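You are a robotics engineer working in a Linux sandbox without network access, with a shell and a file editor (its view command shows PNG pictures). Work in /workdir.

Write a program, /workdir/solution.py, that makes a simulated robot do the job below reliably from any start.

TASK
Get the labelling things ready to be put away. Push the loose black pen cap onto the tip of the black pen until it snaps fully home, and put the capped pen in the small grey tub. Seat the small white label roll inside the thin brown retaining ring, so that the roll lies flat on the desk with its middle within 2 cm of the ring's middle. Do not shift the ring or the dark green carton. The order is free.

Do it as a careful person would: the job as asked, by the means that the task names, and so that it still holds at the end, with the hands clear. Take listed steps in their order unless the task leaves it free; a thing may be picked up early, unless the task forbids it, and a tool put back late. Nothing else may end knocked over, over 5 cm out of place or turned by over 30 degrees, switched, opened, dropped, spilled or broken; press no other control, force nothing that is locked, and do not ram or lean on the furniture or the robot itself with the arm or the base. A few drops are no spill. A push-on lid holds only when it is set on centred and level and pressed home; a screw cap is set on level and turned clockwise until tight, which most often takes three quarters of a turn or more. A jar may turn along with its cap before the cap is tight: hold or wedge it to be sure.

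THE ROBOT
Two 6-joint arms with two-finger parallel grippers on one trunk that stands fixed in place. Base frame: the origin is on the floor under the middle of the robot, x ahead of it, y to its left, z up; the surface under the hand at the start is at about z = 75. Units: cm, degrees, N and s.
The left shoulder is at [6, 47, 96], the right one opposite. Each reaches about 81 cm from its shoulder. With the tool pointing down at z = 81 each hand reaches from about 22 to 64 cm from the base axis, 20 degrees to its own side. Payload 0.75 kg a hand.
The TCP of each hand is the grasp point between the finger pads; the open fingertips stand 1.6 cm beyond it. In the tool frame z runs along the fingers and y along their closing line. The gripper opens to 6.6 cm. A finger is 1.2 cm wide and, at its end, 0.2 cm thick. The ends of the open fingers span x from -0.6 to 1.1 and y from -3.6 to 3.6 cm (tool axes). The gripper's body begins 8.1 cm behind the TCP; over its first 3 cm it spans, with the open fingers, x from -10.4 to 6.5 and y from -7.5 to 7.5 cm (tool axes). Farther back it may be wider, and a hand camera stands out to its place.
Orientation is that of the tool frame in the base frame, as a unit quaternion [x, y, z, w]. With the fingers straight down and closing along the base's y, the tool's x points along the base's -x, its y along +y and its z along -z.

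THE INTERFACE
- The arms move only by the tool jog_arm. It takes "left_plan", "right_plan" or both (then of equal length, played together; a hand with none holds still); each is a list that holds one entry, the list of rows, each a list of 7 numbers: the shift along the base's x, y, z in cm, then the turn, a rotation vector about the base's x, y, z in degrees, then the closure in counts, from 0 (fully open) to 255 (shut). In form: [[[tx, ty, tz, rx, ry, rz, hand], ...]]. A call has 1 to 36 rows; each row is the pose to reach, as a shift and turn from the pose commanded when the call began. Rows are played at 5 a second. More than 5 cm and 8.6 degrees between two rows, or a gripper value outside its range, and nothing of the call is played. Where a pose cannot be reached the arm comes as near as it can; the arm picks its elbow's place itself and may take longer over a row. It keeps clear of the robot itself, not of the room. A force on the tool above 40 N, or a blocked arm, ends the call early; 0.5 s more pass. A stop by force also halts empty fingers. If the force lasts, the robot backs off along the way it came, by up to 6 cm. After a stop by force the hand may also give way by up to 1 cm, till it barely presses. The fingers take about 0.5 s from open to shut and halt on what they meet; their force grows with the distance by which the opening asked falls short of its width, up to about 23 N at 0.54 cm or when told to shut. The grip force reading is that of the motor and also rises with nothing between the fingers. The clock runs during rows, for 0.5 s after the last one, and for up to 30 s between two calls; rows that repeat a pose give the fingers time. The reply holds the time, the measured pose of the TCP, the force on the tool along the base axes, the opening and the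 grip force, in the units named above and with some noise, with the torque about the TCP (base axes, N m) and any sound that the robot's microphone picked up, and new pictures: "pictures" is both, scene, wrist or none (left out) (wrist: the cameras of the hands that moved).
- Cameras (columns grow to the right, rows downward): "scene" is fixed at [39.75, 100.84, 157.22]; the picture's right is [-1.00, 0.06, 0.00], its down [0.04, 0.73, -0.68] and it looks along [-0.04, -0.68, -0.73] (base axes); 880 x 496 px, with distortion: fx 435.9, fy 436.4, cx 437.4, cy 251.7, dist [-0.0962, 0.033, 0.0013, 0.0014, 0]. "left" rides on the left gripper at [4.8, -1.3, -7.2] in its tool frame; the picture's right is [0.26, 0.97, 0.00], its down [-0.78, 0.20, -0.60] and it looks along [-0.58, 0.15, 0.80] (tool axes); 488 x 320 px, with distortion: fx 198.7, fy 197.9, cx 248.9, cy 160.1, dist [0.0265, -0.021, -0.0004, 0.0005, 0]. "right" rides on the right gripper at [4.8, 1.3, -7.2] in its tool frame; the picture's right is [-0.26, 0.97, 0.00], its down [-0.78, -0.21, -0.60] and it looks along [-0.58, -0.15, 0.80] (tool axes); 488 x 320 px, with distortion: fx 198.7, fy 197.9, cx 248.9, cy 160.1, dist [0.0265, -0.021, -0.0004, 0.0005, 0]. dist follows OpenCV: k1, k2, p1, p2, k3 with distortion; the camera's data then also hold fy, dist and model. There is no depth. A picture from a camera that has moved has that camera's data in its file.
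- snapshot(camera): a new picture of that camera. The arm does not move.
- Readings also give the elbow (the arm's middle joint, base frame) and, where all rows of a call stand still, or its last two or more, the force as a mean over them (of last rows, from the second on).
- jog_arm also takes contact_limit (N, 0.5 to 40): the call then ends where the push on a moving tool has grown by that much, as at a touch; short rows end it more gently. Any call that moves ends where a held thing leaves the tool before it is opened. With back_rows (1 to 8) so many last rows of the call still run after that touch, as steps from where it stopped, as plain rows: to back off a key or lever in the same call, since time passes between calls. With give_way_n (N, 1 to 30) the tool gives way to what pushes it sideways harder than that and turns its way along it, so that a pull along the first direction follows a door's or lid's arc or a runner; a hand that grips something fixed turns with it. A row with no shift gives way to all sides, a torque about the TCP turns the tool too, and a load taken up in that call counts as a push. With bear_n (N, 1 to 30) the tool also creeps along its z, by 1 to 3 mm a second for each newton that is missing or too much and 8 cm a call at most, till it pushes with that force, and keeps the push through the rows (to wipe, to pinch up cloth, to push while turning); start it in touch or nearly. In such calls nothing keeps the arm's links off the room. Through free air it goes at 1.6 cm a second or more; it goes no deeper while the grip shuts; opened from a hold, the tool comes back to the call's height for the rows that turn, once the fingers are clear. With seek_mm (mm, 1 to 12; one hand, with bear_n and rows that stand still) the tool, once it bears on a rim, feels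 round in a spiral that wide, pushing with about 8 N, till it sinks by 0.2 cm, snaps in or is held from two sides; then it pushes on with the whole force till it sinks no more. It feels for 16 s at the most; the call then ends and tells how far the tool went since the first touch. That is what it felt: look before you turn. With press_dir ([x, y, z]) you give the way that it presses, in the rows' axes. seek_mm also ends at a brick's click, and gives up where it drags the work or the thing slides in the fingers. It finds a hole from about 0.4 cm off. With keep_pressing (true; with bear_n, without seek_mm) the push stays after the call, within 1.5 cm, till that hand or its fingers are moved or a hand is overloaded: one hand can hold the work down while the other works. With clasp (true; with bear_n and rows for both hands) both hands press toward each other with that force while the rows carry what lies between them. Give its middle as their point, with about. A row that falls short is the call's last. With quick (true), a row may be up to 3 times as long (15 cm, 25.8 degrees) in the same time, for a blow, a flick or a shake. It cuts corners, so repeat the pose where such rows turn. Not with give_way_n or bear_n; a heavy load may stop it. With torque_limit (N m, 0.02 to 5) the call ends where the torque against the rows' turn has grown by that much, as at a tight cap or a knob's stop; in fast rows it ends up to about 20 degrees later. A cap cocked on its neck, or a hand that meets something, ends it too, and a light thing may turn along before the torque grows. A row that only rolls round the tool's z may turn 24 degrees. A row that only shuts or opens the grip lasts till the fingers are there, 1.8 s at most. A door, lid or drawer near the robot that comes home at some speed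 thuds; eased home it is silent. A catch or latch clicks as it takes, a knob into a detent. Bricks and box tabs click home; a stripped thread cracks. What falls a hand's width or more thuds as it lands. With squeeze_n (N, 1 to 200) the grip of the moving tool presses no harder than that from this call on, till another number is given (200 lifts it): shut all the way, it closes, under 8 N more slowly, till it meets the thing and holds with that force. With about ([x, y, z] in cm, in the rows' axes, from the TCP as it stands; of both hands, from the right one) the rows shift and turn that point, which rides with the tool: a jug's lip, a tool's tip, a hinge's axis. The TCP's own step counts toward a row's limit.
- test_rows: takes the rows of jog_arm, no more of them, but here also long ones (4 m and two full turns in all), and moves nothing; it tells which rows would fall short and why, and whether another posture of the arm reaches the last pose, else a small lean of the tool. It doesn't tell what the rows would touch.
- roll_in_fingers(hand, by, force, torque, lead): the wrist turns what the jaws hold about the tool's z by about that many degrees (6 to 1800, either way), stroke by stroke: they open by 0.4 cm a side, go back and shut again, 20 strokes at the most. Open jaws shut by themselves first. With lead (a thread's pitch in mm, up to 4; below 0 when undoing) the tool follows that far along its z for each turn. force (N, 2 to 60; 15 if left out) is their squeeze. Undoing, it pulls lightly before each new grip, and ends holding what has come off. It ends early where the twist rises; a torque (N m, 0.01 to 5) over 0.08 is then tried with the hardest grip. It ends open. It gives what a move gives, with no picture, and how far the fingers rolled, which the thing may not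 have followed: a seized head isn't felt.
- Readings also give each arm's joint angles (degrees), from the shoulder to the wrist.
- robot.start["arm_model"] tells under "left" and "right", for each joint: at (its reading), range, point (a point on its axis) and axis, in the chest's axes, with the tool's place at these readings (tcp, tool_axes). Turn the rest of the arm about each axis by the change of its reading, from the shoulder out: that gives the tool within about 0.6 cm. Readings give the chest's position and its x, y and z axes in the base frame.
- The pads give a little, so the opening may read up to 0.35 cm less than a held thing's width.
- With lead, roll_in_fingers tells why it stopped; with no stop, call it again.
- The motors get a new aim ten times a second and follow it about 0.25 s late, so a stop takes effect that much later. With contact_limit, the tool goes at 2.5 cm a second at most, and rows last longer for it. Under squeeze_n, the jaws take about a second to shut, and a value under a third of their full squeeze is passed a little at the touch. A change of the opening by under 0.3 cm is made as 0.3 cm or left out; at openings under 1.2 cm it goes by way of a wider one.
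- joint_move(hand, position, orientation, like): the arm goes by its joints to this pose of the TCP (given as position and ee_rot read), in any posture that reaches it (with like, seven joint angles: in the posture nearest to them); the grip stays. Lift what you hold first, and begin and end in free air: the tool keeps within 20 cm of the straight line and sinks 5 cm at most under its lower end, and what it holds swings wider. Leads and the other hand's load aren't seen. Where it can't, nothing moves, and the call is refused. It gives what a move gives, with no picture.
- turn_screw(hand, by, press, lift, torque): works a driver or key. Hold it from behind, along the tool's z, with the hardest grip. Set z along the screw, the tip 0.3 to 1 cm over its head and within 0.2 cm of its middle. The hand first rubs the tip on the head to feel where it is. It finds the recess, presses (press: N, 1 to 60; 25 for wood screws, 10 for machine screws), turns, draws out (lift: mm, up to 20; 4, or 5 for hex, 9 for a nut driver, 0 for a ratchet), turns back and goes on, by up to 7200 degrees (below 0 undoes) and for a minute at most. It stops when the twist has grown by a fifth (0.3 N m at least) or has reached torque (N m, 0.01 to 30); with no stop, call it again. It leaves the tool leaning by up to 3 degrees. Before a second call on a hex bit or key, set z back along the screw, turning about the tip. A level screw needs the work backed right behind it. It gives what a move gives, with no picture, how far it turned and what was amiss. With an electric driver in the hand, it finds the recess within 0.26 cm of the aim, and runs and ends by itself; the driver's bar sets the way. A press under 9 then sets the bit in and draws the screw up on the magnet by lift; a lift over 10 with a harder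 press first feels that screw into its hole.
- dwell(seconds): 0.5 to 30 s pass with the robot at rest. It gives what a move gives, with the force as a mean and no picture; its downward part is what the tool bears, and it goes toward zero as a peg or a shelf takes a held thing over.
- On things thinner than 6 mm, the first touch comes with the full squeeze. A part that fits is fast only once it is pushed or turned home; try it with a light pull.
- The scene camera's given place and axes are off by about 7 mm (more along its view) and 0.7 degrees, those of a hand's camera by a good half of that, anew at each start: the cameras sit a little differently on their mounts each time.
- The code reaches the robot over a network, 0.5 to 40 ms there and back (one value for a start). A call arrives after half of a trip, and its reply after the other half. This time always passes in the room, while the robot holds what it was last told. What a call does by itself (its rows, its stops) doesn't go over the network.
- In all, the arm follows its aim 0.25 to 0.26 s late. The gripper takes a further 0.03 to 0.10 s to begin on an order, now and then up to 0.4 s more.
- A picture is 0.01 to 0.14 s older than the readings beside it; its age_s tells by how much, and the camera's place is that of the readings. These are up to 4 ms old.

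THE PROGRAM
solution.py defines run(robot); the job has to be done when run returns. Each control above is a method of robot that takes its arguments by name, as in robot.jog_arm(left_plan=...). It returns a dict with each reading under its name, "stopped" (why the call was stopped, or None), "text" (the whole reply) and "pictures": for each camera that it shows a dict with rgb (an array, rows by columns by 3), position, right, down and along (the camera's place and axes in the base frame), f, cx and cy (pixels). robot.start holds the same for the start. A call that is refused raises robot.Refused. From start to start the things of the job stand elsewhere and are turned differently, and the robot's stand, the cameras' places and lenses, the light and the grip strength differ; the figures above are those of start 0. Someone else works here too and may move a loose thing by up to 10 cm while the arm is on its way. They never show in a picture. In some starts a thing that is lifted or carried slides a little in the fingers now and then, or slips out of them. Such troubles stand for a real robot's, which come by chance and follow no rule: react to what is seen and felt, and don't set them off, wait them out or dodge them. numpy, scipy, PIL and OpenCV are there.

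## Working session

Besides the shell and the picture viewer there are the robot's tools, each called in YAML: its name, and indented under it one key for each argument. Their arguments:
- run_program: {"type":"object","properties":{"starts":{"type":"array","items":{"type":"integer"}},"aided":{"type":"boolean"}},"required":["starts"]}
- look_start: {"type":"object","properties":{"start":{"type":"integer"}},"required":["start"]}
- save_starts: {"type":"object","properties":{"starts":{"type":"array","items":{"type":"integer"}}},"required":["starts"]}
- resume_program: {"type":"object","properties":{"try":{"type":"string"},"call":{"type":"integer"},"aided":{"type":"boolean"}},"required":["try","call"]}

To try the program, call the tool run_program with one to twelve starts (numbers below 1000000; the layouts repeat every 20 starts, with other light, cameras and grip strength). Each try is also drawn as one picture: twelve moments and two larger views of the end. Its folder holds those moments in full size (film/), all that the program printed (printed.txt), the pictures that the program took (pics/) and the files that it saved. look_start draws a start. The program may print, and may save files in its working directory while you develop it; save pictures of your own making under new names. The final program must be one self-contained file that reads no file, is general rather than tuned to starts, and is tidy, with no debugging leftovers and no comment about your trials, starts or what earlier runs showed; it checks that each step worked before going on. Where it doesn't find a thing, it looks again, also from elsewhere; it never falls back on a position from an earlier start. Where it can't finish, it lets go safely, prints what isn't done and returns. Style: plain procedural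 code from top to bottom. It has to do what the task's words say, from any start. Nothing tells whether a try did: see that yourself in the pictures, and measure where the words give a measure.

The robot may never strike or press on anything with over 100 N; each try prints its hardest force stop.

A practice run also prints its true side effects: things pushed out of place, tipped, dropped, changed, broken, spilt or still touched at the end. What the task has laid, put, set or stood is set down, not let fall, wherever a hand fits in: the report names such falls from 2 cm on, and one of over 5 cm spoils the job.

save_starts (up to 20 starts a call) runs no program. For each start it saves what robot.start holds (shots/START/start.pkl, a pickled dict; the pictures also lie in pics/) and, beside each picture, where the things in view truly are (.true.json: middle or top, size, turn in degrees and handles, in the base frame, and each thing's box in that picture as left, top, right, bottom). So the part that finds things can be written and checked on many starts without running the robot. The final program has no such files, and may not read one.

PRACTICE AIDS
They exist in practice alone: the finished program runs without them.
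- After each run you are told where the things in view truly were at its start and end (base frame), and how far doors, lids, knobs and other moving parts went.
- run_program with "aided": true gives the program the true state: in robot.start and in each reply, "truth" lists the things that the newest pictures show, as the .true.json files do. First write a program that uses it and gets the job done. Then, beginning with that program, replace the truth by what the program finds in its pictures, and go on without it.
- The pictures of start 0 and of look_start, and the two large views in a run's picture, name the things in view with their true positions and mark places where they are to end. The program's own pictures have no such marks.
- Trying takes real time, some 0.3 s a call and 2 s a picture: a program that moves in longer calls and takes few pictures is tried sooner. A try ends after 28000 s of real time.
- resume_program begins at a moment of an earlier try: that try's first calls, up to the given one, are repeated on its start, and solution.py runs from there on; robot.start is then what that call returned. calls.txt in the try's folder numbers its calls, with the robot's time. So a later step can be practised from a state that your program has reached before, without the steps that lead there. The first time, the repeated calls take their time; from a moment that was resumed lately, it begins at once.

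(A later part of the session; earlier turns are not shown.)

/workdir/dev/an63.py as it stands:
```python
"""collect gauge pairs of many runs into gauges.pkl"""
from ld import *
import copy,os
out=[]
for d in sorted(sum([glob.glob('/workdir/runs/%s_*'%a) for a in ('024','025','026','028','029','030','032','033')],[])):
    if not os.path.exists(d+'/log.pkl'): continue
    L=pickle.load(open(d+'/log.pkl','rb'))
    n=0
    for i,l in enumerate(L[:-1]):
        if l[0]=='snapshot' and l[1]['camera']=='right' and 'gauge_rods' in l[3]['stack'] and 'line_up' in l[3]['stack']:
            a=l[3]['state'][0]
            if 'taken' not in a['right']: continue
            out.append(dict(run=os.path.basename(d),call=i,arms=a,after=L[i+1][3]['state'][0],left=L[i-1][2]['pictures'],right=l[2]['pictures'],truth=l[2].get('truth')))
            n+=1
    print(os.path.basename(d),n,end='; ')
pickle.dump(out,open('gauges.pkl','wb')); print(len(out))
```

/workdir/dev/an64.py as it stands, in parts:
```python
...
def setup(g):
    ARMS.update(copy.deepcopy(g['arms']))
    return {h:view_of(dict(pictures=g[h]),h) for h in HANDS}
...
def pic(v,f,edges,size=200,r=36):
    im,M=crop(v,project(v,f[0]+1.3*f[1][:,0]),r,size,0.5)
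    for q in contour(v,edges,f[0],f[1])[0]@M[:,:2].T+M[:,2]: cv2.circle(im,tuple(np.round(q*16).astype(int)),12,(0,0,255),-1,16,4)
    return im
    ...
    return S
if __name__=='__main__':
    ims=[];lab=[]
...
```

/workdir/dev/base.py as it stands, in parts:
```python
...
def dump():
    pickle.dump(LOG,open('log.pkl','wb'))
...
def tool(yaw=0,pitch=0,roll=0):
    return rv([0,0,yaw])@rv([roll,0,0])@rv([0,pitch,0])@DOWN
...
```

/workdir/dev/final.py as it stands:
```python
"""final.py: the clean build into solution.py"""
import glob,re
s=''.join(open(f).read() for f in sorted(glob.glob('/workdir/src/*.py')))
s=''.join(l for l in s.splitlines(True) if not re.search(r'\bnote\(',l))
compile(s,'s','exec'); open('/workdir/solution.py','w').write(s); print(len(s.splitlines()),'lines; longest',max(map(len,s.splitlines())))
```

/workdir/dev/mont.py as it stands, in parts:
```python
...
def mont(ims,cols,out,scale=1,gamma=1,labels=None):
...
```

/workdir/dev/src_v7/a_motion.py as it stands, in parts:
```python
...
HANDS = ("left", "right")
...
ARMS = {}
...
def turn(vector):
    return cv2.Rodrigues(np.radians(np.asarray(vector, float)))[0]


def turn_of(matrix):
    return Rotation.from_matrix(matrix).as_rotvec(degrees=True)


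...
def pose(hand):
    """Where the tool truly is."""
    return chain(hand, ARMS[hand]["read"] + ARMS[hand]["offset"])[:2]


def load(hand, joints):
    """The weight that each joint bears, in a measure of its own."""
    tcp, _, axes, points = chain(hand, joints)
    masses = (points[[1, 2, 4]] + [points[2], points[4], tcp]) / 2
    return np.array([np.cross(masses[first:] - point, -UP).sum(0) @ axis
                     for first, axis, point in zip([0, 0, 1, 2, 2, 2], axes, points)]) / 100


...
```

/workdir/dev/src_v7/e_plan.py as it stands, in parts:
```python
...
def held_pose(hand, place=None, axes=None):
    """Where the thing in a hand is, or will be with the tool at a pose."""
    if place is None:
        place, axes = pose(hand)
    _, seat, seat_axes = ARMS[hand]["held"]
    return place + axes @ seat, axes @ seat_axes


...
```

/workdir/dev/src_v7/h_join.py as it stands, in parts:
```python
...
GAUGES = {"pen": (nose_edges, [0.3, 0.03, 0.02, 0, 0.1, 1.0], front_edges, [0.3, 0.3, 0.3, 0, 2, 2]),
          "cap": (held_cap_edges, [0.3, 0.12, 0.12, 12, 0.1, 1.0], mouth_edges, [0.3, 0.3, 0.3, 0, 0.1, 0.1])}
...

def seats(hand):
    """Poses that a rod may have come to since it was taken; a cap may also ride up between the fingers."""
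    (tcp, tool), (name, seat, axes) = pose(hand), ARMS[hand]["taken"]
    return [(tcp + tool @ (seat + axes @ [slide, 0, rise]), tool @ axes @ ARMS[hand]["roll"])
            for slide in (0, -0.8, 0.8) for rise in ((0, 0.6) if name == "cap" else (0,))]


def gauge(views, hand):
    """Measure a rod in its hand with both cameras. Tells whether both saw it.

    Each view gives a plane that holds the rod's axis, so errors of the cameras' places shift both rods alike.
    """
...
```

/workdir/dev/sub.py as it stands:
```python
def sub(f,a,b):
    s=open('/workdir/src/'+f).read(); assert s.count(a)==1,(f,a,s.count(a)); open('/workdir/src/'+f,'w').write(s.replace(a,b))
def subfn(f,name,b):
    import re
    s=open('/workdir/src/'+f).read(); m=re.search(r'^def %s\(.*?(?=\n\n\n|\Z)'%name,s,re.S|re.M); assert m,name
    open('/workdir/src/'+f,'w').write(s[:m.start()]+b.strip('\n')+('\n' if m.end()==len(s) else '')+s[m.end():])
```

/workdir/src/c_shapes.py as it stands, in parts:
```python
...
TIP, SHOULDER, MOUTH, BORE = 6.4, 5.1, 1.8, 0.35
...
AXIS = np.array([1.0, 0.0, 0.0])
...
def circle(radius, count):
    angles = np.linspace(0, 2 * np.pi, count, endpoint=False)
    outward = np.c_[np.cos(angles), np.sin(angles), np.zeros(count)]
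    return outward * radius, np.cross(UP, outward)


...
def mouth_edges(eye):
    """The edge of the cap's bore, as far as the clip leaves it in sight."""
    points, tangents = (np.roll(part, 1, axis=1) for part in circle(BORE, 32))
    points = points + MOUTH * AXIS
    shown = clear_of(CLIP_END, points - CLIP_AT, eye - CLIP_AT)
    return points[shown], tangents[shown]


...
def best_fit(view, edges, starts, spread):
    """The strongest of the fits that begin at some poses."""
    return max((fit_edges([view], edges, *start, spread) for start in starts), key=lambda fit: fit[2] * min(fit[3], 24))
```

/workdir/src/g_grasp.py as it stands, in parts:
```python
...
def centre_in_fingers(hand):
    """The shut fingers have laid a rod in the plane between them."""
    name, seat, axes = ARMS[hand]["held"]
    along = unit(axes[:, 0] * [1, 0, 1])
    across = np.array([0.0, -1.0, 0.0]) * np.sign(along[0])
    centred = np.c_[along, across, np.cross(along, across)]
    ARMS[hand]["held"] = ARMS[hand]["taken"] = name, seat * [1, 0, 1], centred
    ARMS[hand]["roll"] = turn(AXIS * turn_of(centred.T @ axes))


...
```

View /workdir/v/a.png

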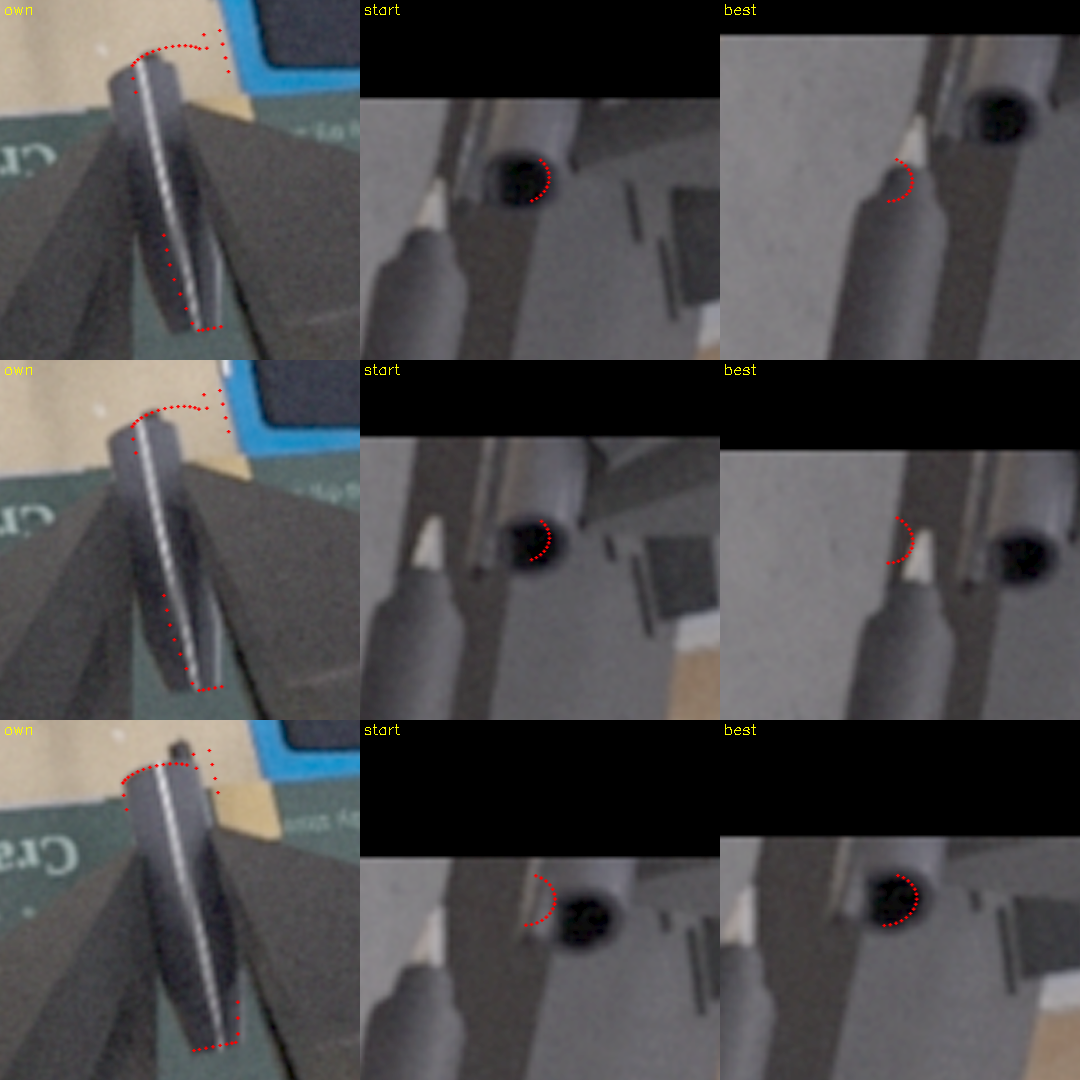

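```bash
cd /workdir/dev; sed -i "s/'032','033')/'032','033','034','035','036')/" an63.py; python3 an63.py | tail -c 300; cat > an82.py <<'EOF'
from an64 import *
seen={};S=[]
for g in G:
    n=seen[g['run']]=seen.get(g['run'],0)+1
    if 'roll' not in g['arms']['right']: g['arms']['right']['roll']=turn(AXIS*(-158 if g['run'].startswith('032') and g['call']>80 else -22))
    key=(g['run'],tuple(np.round(g['arms']['right']['taken'][1],3)))
    if key not in seen: seen[key]=1; S.append(g)
if __name__=='__main__':
  ims=[];lab=[]
  for g in S:
    V=setup(g); hand='right'
    (tcp, tool), (name, seat, axes) = pose(hand), ARMS[hand]["taken"]
    r0=turn_of(ARMS[hand]['roll'])[0]; sg=1 if r0>-90 else -1
    out=[]
    for more in (-25,0,25,50):
        st=[(p,a@turn(AXIS*-more*sg)) for p,a in seats(hand)]
        f=best_fit(V[hand],held_cap_edges,st,GAUGES['cap'][1]); out.append(f)
    f=max(out,key=lambda fit: fit[2] * min(fit[3], 24))
    roll=turn_of((tool@axes).T@f[1])[0]
    print(g['run'].replace('start',''),g['call'],'gap',g['arms'][hand]['gap'],round(r0),[round(float(o[2]),2) for o in out],round(roll),(f[0]-tcp-tool@seat)@(tool@axes))
    ims.append(pic(V['right'],f,held_cap_edges,size=180)); lab.append('%s %d %.2f %d'%(g['run'].split('start')[1],g['call'],f[2],roll))
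  mont(ims,10,'/workdir/v/a.png',labels=lab)
EOF
time python3 an82.py
```

```text
t328 2; 034_start330 2; 034_start331 2; 034_start332 2; 034_start335 3; 035_start330 4; 035_start335 4; 035_start340 2; 035_start341 2; 035_start343 2; 035_start344 0; 035_start345 0; 035_start352 8; 036_start344 2; 036_start345 2; 036_start347 2; 036_start349 2; 036_start353 5; 036_start354 2; 192
024_16 69 gap 1.09 -22 [0.63, 0.75, 0.7, 0.67] -29 [-0.1   0.    0.03]
024_17 72 gap 1.13 -22 [0.74, 0.78, 0.82, 0.64] -25 [ 0.   -0.16  0.03]
024_19 77 gap 1.06 -22 [0.64, 0.76, 0.72, 0.71] -29 [-0.03 -0.06  0.17]
024_6 70 gap 1.08 -22 [0.49, 0.61, 0.65, 0.59] -43 [-0.01  0.03  0.04]
025_1 99 gap 0.9 -22 [0.55, 0.73, 0.75, 0.74] -45 [0.03 0.03 0.41]
025_2 96 gap 1.12 -22 [0.5, 0.58, 0.59, 0.58] -45 [-0.   -0.02  0.09]
025_3 113 gap 1.08 -22 [0.59, 0.72, 0.62, 0.58] -26 [-0.08 -0.14  0.06]
025_4 93 gap 1.1 -22 [0.51, 0.64, 0.63, 0.62] -36 [-0.01  0.01 -0.03]
025_5 71 gap 1.1 -22 [0.74, 0.67, 0.72, 0.68] -26 [ 0.05 -0.11 -0.1 ]
025_8 77 gap 1.09 -22 [0.59, 0.55, 0.6, 0.62] -71 [-0.01  0.03  0.22]
026_25 72 gap 1.12 -22 [0.64, 0.65, 0.57, 0.58] -24 [-0.1  -0.02  0.01]
026_32 93 gap 0.88 -22 [0.42, 0.53, 0.57, 0.54] -44 [0.12 0.04 0.  ]
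026_34 77 gap 1.13 -22 [0.76, 0.77, 0.76, 0.69] -25 [-0.06 -0.11  0.13]
026_35 70 gap 1.12 -22 [0.75, 0.69, 0.7, 0.73] -72 [-0.09 -0.02  0.07]
026_39 77 gap 1.1 -22 [0.61, 0.65, 0.59, 0.54] -36 [ 0.03 -0.05  0.12]
028_41 70 gap 1.1 -22 [0.74, 0.78, 0.78, 0.74] -25 [-0.02 -0.04  0.05]
028_43 72 gap 1.09 -22 [0.74, 0.76, 0.75, 0.67] -38 [-0.17 -0.08  0.32]
028_44 72 gap 1.11 -22 [0.66, 0.75, 0.76, 0.71] -32 [-0.01 -0.    0.03]
028_46 75 gap 1.13 -22 [0.59, 0.6, 0.58, 0.55] -24 [-0.07 -0.01 -0.03]
028_47 71 gap 0.91 -22 [0.54, 0.71, 0.71, 0.72] -51 [-0.02 -0.03  0.  ]
028_49 74 gap 1.06 -22 [0.7, 0.76, 0.77, 0.71] -41 [0.06 0.04 0.17]
028_50 83 gap 1.05 -22 [0.52, 0.52, 0.59, 0.55] -48 [-0.03 -0.    0.64]
028_52 73 gap 0.89 -22 [0.43, 0.51, 0.51, 0.51] -44 [0.07 0.02 0.08]
029_42 74 gap 1.11 -22 [0.55, 0.61, 0.63, 0.58] -43 [-0.08  0.02 -0.02]
029_45 72 gap 0.93 -22 [0.67, 0.8, 0.81, 0.79] -40 [0.09 0.12 0.04]
029_48 72 gap 0.94 -22 [0.59, 0.67, 0.69, 0.67] -46 [-0.08  0.01  0.11]
029_48 231 gap 0.9 -22 [0.63, 0.62, 0.7, 0.69] -45 [-0.02  0.04  0.06]
029_50 100 gap 1.11 -22 [0.58, 0.65, 0.67, 0.63] -30 [-0.05 -0.06  0.12]
029_51 74 gap 1.12 -22 [0.67, 0.71, 0.72, 0.7] -28 [-0.06 -0.02 -0.04]
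029_52 109 gap 0.89 -22 [0.44, 0.58, 0.56, 0.56] -38 [-0.    0.05  0.11]
030_51 94 gap 1.07 -22 [0.62, 0.66, 0.64, 0.61] -35 [-0.05  0.03  0.06]
030_52 79 gap 0.89 -22 [0.42, 0.57, 0.55, 0.51] -38 [-0.08 -0.06  0.5 ]
030_53 82 gap 0.9 -22 [0.58, 0.76, 0.79, 0.82] -72 [0.02 0.01 0.15]
030_54 75 gap 1.09 -22 [0.63, 0.7, 0.74, 0.66] -40 [-0.09 -0.05  0.11]
030_55 76 gap 0.92 -22 [0.63, 0.67, 0.72, 0.74] -72 [-0.07  0.08  0.57]
030_56 74 gap 0.9 -22 [0.45, 0.67, 0.61, 0.58] -45 [-0.13  0.03  0.57]
032_208 109 gap 1.08 -158 [0.67, 0.65, 0.64, 0.68] -135 [0.05 0.14 0.66]
032_208 338 gap 1.12 -158 [0.57, 0.59, 0.63, 0.6] -145 [-0.07  0.16  0.67]
032_208 473 gap 1.08 -158 [0.54, 0.6, 0.56, 0.45] -146 [0.17 0.19 0.02]
033_208 76 gap 0.93 -22 [0.62, 0.65, 0.71, 0.65] -44 [-0.21  0.12  0.22]
033_310 115 gap 0.91 -22 [0.64, 0.76, 0.76, 0.72] -45 [-0.04  0.14 -0.02]
033_311 81 gap 0.91 -22 [0.54, 0.66, 0.65, 0.64] -41 [0.04 0.07 0.22]
033_312 74 gap 1.13 -22 [0.45, 0.42, 0.44, 0.42] -9 [-0.27 -0.24  0.48]
033_313 80 gap 1.04 -22 [0.6, 0.73, 0.73, 0.72] -44 [-0.1   0.06  0.4 ]
033_314 76 gap 0.89 -22 [0.63, 0.78, 0.76, 0.73] -41 [-0.02 -0.04 -0.11]
034_312 76 gap 1.12 -22 [0.57, 0.61, 0.61, 0.59] -26 [ 0.01 -0.13  0.65]
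034_322 79 gap 0.88 -22 [0.54, 0.61, 0.6, 0.58] -25 [ 0.04 -0.04  0.13]
034_326 94 gap 0.94 -22 [0.57, 0.67, 0.63, 0.65] -28 [ 0.13 -0.03  0.02]
034_328 79 gap 0.9 -22 [0.51, 0.49, 0.45, 0.46] 2 [-0.01 -0.06  0.6 ]
034_330 87 gap 1.1 -22 [0.59, 0.62, 0.63, 0.59] -35 [-0.02  0.06  0.02]
034_331 80 gap 1.12 -22 [0.59, 0.56, 0.62, 0.61] -42 [-0.06 -0.01 -0.04]
034_332 79 gap 0.9 -22 [0.5, 0.51, 0.56, 0.52] -46 [ 0.15 -0.03  0.02]
034_335 96 gap 0.9 -22 [0.61, 0.63, 0.58, 0.64] -73 [-0.01  0.06  0.1 ]
035_330 80 gap 1.13 -22 [0.39, 0.52, 0.54, 0.53] -32 [-0.05  0.05  0.03]
035_330 181 gap 1.09 -22 [0.53, 0.57, 0.59, 0.59] -71 [ 0.13  0.05 -0.06]
035_335 77 gap 1.12 -22 [0.67, 0.76, 0.75, 0.74] -28 [-0.12 -0.01  0.12]
035_340 107 gap 1.12 -158 [0.77, 0.74, 0.77, 0.68] 165 [ 0.04  0.11 -0.08]
035_341 110 gap 1.09 -22 [0.65, 0.76, 0.73, 0.65] -32 [-0.06 -0.02 -0.05]
035_343 106 gap 1.08 -158 [0.64, 0.69, 0.71, 0.64] -140 [-0.08  0.16  0.04]
035_352 78 gap 1.12 -22 [0.52, 0.51, 0.44, 0.44] -3 [-0.04 -0.15 -0.01]
035_352 259 gap 0.88 -23 [0.68, 0.78, 0.78, 0.76] -47 [0.25 0.05 0.35]
036_344 106 gap 0.91 -22 [0.6, 0.76, 0.77, 0.73] -43 [0.07 0.05 0.09]
036_345 106 gap 1.09 -158 [0.78, 0.75, 0.78, 0.75] 164 [ 0.08  0.06 -0.  ]
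036_347 107 gap 1.06 -158 [0.73, 0.76, 0.78, 0.76] -139 [-0.04  0.13  0.1 ]
036_349 105 gap 1.11 -22 [0.71, 0.74, 0.74, 0.68] -31 [-0.02 -0.02  0.04]
036_353 111 gap 0.84 -158 [0.46, 0.4, 0.57, 0.64] -115 [-0.05  0.09 -0.18]
036_353 215 gap 0.89 -158 [0.53, 0.6, 0.57, 0.58] -153 [0.09 0.18 0.14]
036_354 105 gap 0.88 -158 [0.54, 0.56, 0.7, 0.7] -120 [0.18 0.1  0.11]
real	0m16.899s
user	0m16.900s
sys	0m0.192s
```

View /workdir/v/a.png

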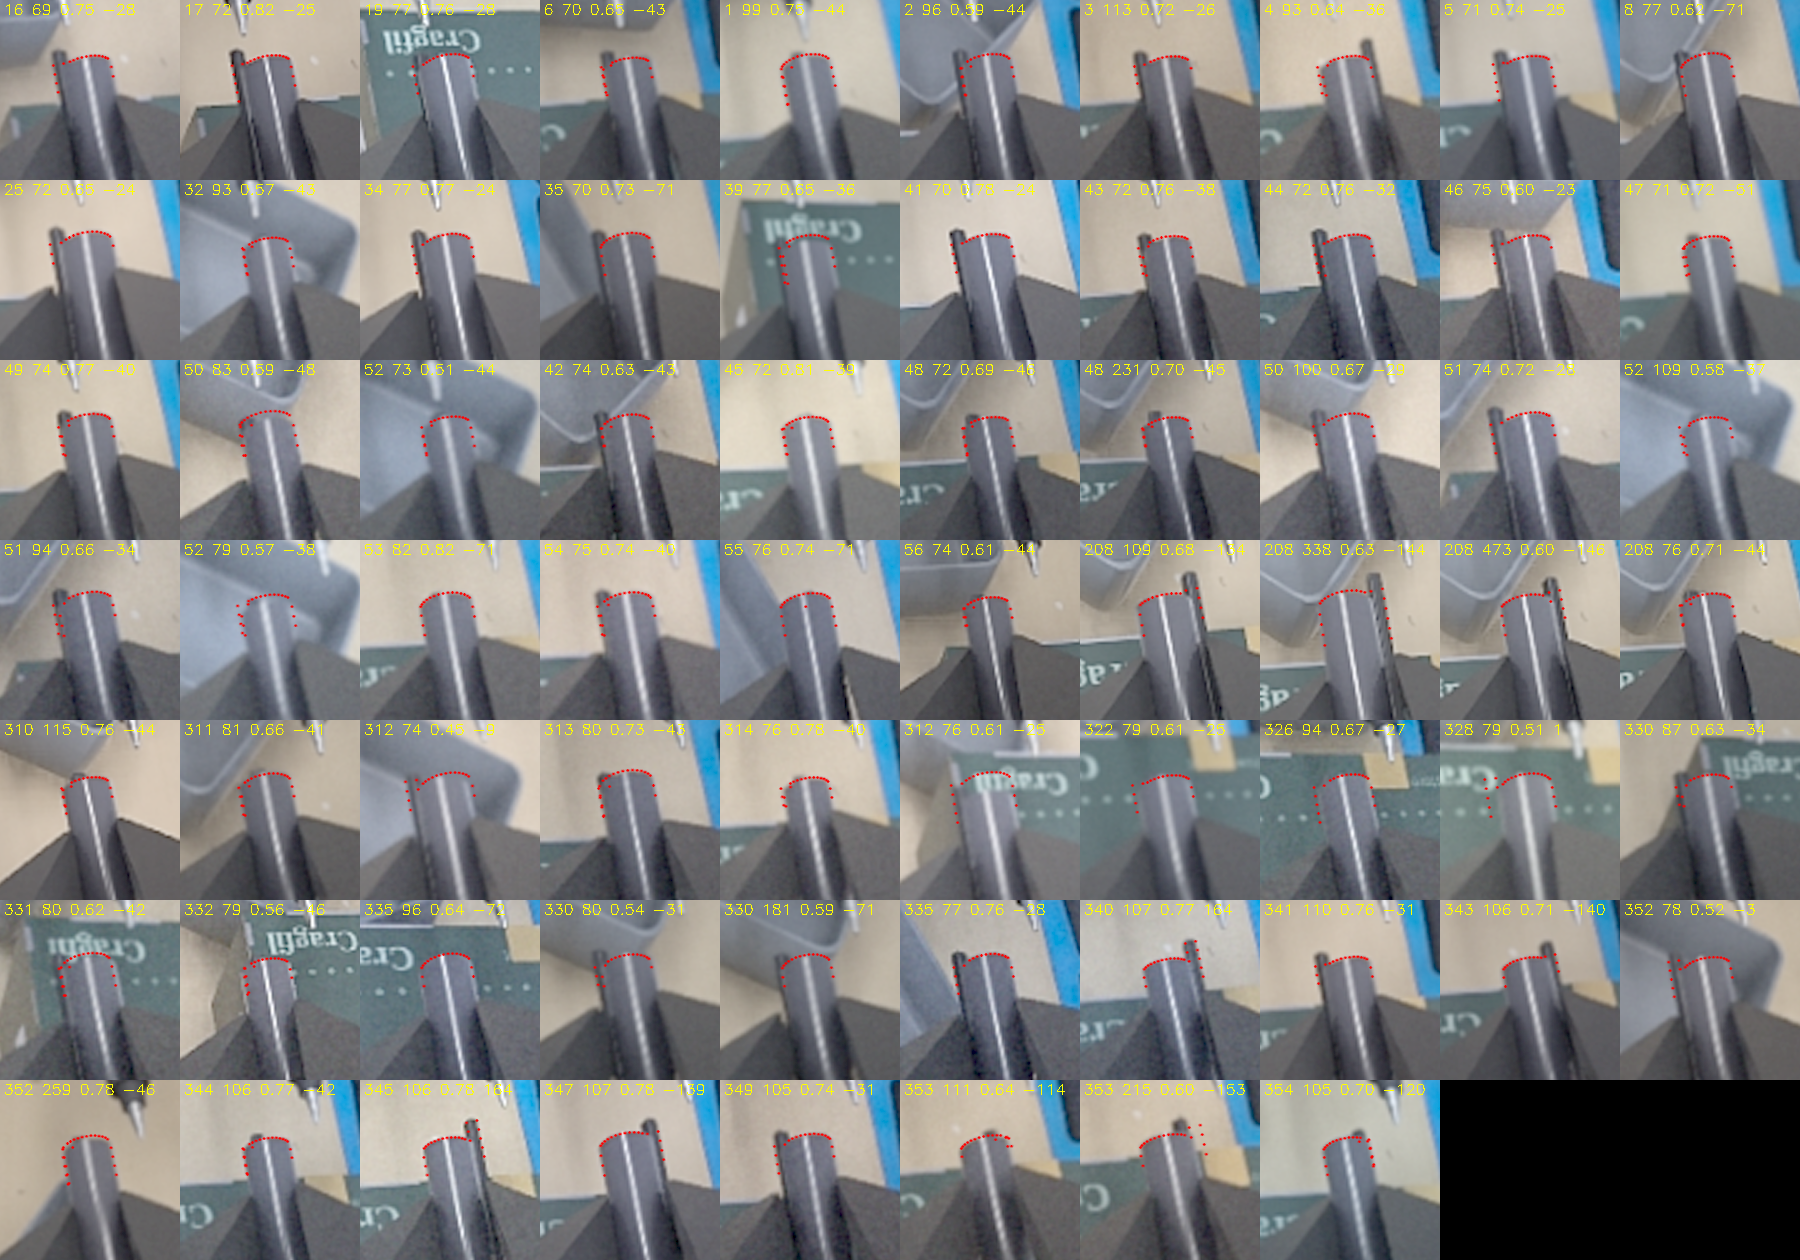

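```bash
cd /workdir/dev; cat > an83.py <<'EOF'
from an64 import *
import io,contextlib
mode=sys.argv[1]
seen={};R=[]
for g in G:
    a=g['arms']
    for h in HANDS:
        if 'roll' not in a[h]: a[h]['roll']=turn(AXIS*(-158 if g['run'].startswith('032') and g['call']>80 or g['run']=='025_start4' else -22)*(h=='right'))
        if mode=='new': a[h]['roll']=turn_of(a[h]['roll'])[0]
    key=(g['run'],tuple(np.round(a['right']['taken'][1],3)))
    n=seen[key]=seen.get(key,0)+1
    if n>2: continue
    V=setup(g); before=held_pose('right')
    f=io.StringIO()
    with contextlib.redirect_stdout(f): ok=gauge(V,'right')
    w=f.getvalue().split()
    p,ax=held_pose('right')
    R.append((g['run'],g['call'],n,ok,float(w[2]),float(w[4]),int(w[5]),p+MOUTH*ax[:,0],a['right']['gap'],ax[:,0]))
pickle.dump(R,open('g_%s.pkl'%mode,'wb'))
EOF
python3 an83.py old; python3 - <<'EOF'
from sub import *
sub('g_grasp.py','''ARMS[hand]["roll"] = turn(AXIS * turn_of(centred.T @ axes))''','''ARMS[hand]["roll"] = turn_of(centred.T @ axes)[0]''')
subfn('h_join.py','seats','''def seats(hand):
    """Poses that a rod may have come to since it was taken.

    A cap may ride up between the fingers, and a narrow gap tells that its clip has rolled under.
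    """
    (tcp, tool), (name, seat, axes), roll = pose(hand), ARMS[hand]["taken"], ARMS[hand]["roll"]
    if name == "cap" and ARMS[hand]["gap"] < 1.0 and roll < 0:
        roll = np.clip(roll, -125, -48)
    return [(tcp + tool @ (seat + axes @ [slide, 0, rise]), tool @ axes @ turn(AXIS * roll))
            for slide in (0, -0.8, 0.8) for rise in ((0, 0.6) if name == "cap" else (0,))]
''')
sub('c_shapes.py','circle(BORE, 32)','circle(BORE, 40)')
sub('c_shapes.py','min(fit[3], 24))','min(fit[3], 30))')
EOF
python3 an83.py new; cat > an84.py <<'EOF'
import pickle,numpy as np
np.set_printoptions(precision=2,suppress=True,linewidth=200)
A,B=(pickle.load(open('g_%s.pkl'%m,'rb')) for m in ('old','new'))
for n in (1,2):
    for m,X in (('old',A),('new',B)):
        S=[x for x in X if x[2]==n]
        print(n,m,len(S),'ok',sum(x[3] for x in S),'own',np.percentile([x[4] for x in S],[0,10,50]),'mouth',np.percentile([x[5] for x in S],[0,10,50]),'count',np.percentile([x[6] for x in S],[0,10,50]))
for a,b in zip(A,B):
    if a[3]!=b[3] or np.linalg.norm(a[7]-b[7])>0.1 or (not b[3] and b[2]==1): print(a[0],a[1],a[2],a[8],a[3:7],b[3:7],b[7]-a[7])
EOF
python3 an84.py; grep -n "min(fit\[3\]" ../src/*.py | awk '{print length($0)}'
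```

```text
1 old 68 ok 67 own [0.4  0.52 0.67] mouth [0.29 0.83 0.92] count [14. 17. 32.]
1 new 68 ok 68 own [0.42 0.55 0.68] mouth [0.71 0.84 0.91] count [17.  22.7 40. ]
2 old 68 ok 66 own [0.42 0.55 0.69] mouth [0.15 0.79 0.89] count [14. 19. 32.]
2 new 68 ok 68 own [0.42 0.55 0.69] mouth [0.63 0.79 0.89] count [17.  24.7 40. ]
029_start52 117 2 0.89 (True, 0.51, 0.92, 32) (True, 0.56, 0.92, 40) [-0.12  0.02 -0.04]
035_start343 110 2 1.08 (True, 0.69, 0.92, 20) (True, 0.69, 0.94, 25) [-0.04 -0.05  0.1 ]
036_start353 111 1 0.84 (False, 0.4, 0.29, 14) (True, 0.61, 0.86, 34) [-0.08 -0.15 -0.01]
036_start353 119 2 0.84 (False, 0.45, 0.15, 14) (True, 0.5, 0.84, 34) [-0.02 -0.12 -0.13]
036_start353 219 2 0.89 (False, 0.59, 0.29, 19) (True, 0.61, 0.78, 17) [ 0.02 -0.    0.04]
036_start354 105 1 0.88 (True, 0.56, 0.96, 15) (True, 0.7, 0.85, 33) [-0.03 -0.05  0.12]
143
```

```bash
cd /workdir/dev; python3 final.py; cp -r ../src src_v8; cp ../solution.py final_v3.py; grep -n "truth\|note(\|open(\|pickle\|start[0-9]\|trial\|debug" ../solution.py; python3 - <<'EOF'
import ast,re
s=open('/workdir/solution.py').read(); t=ast.parse(s)
names=[n.name for n in t.body if isinstance(n,(ast.FunctionDef,ast.ClassDef))]+[x.id for n in t.body if isinstance(n,ast.Assign) for tg in n.targets for x in ast.walk(tg) if isinstance(x,ast.Name)]
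print('unused',[n for n in names if len(re.findall(r'\b%s\b'%n,s))<2])
for f in ast.walk(t):
    if isinstance(f,ast.FunctionDef):
        st={x.id for x in ast.walk(f) if isinstance(x,ast.Name) and isinstance(x.ctx,ast.Store)}|{a.arg for a in f.args.args}
        ld={x.id for x in ast.walk(f) if isinstance(x,ast.Name) and isinstance(x.ctx,ast.Load)}
        if st-ld-{'_'}: print(f.name,st-ld-{'_'})
EOF
```

```text
1733 lines; longest 120
unused []
tub_edges {'eye'}
ring_edges {'eye'}
```

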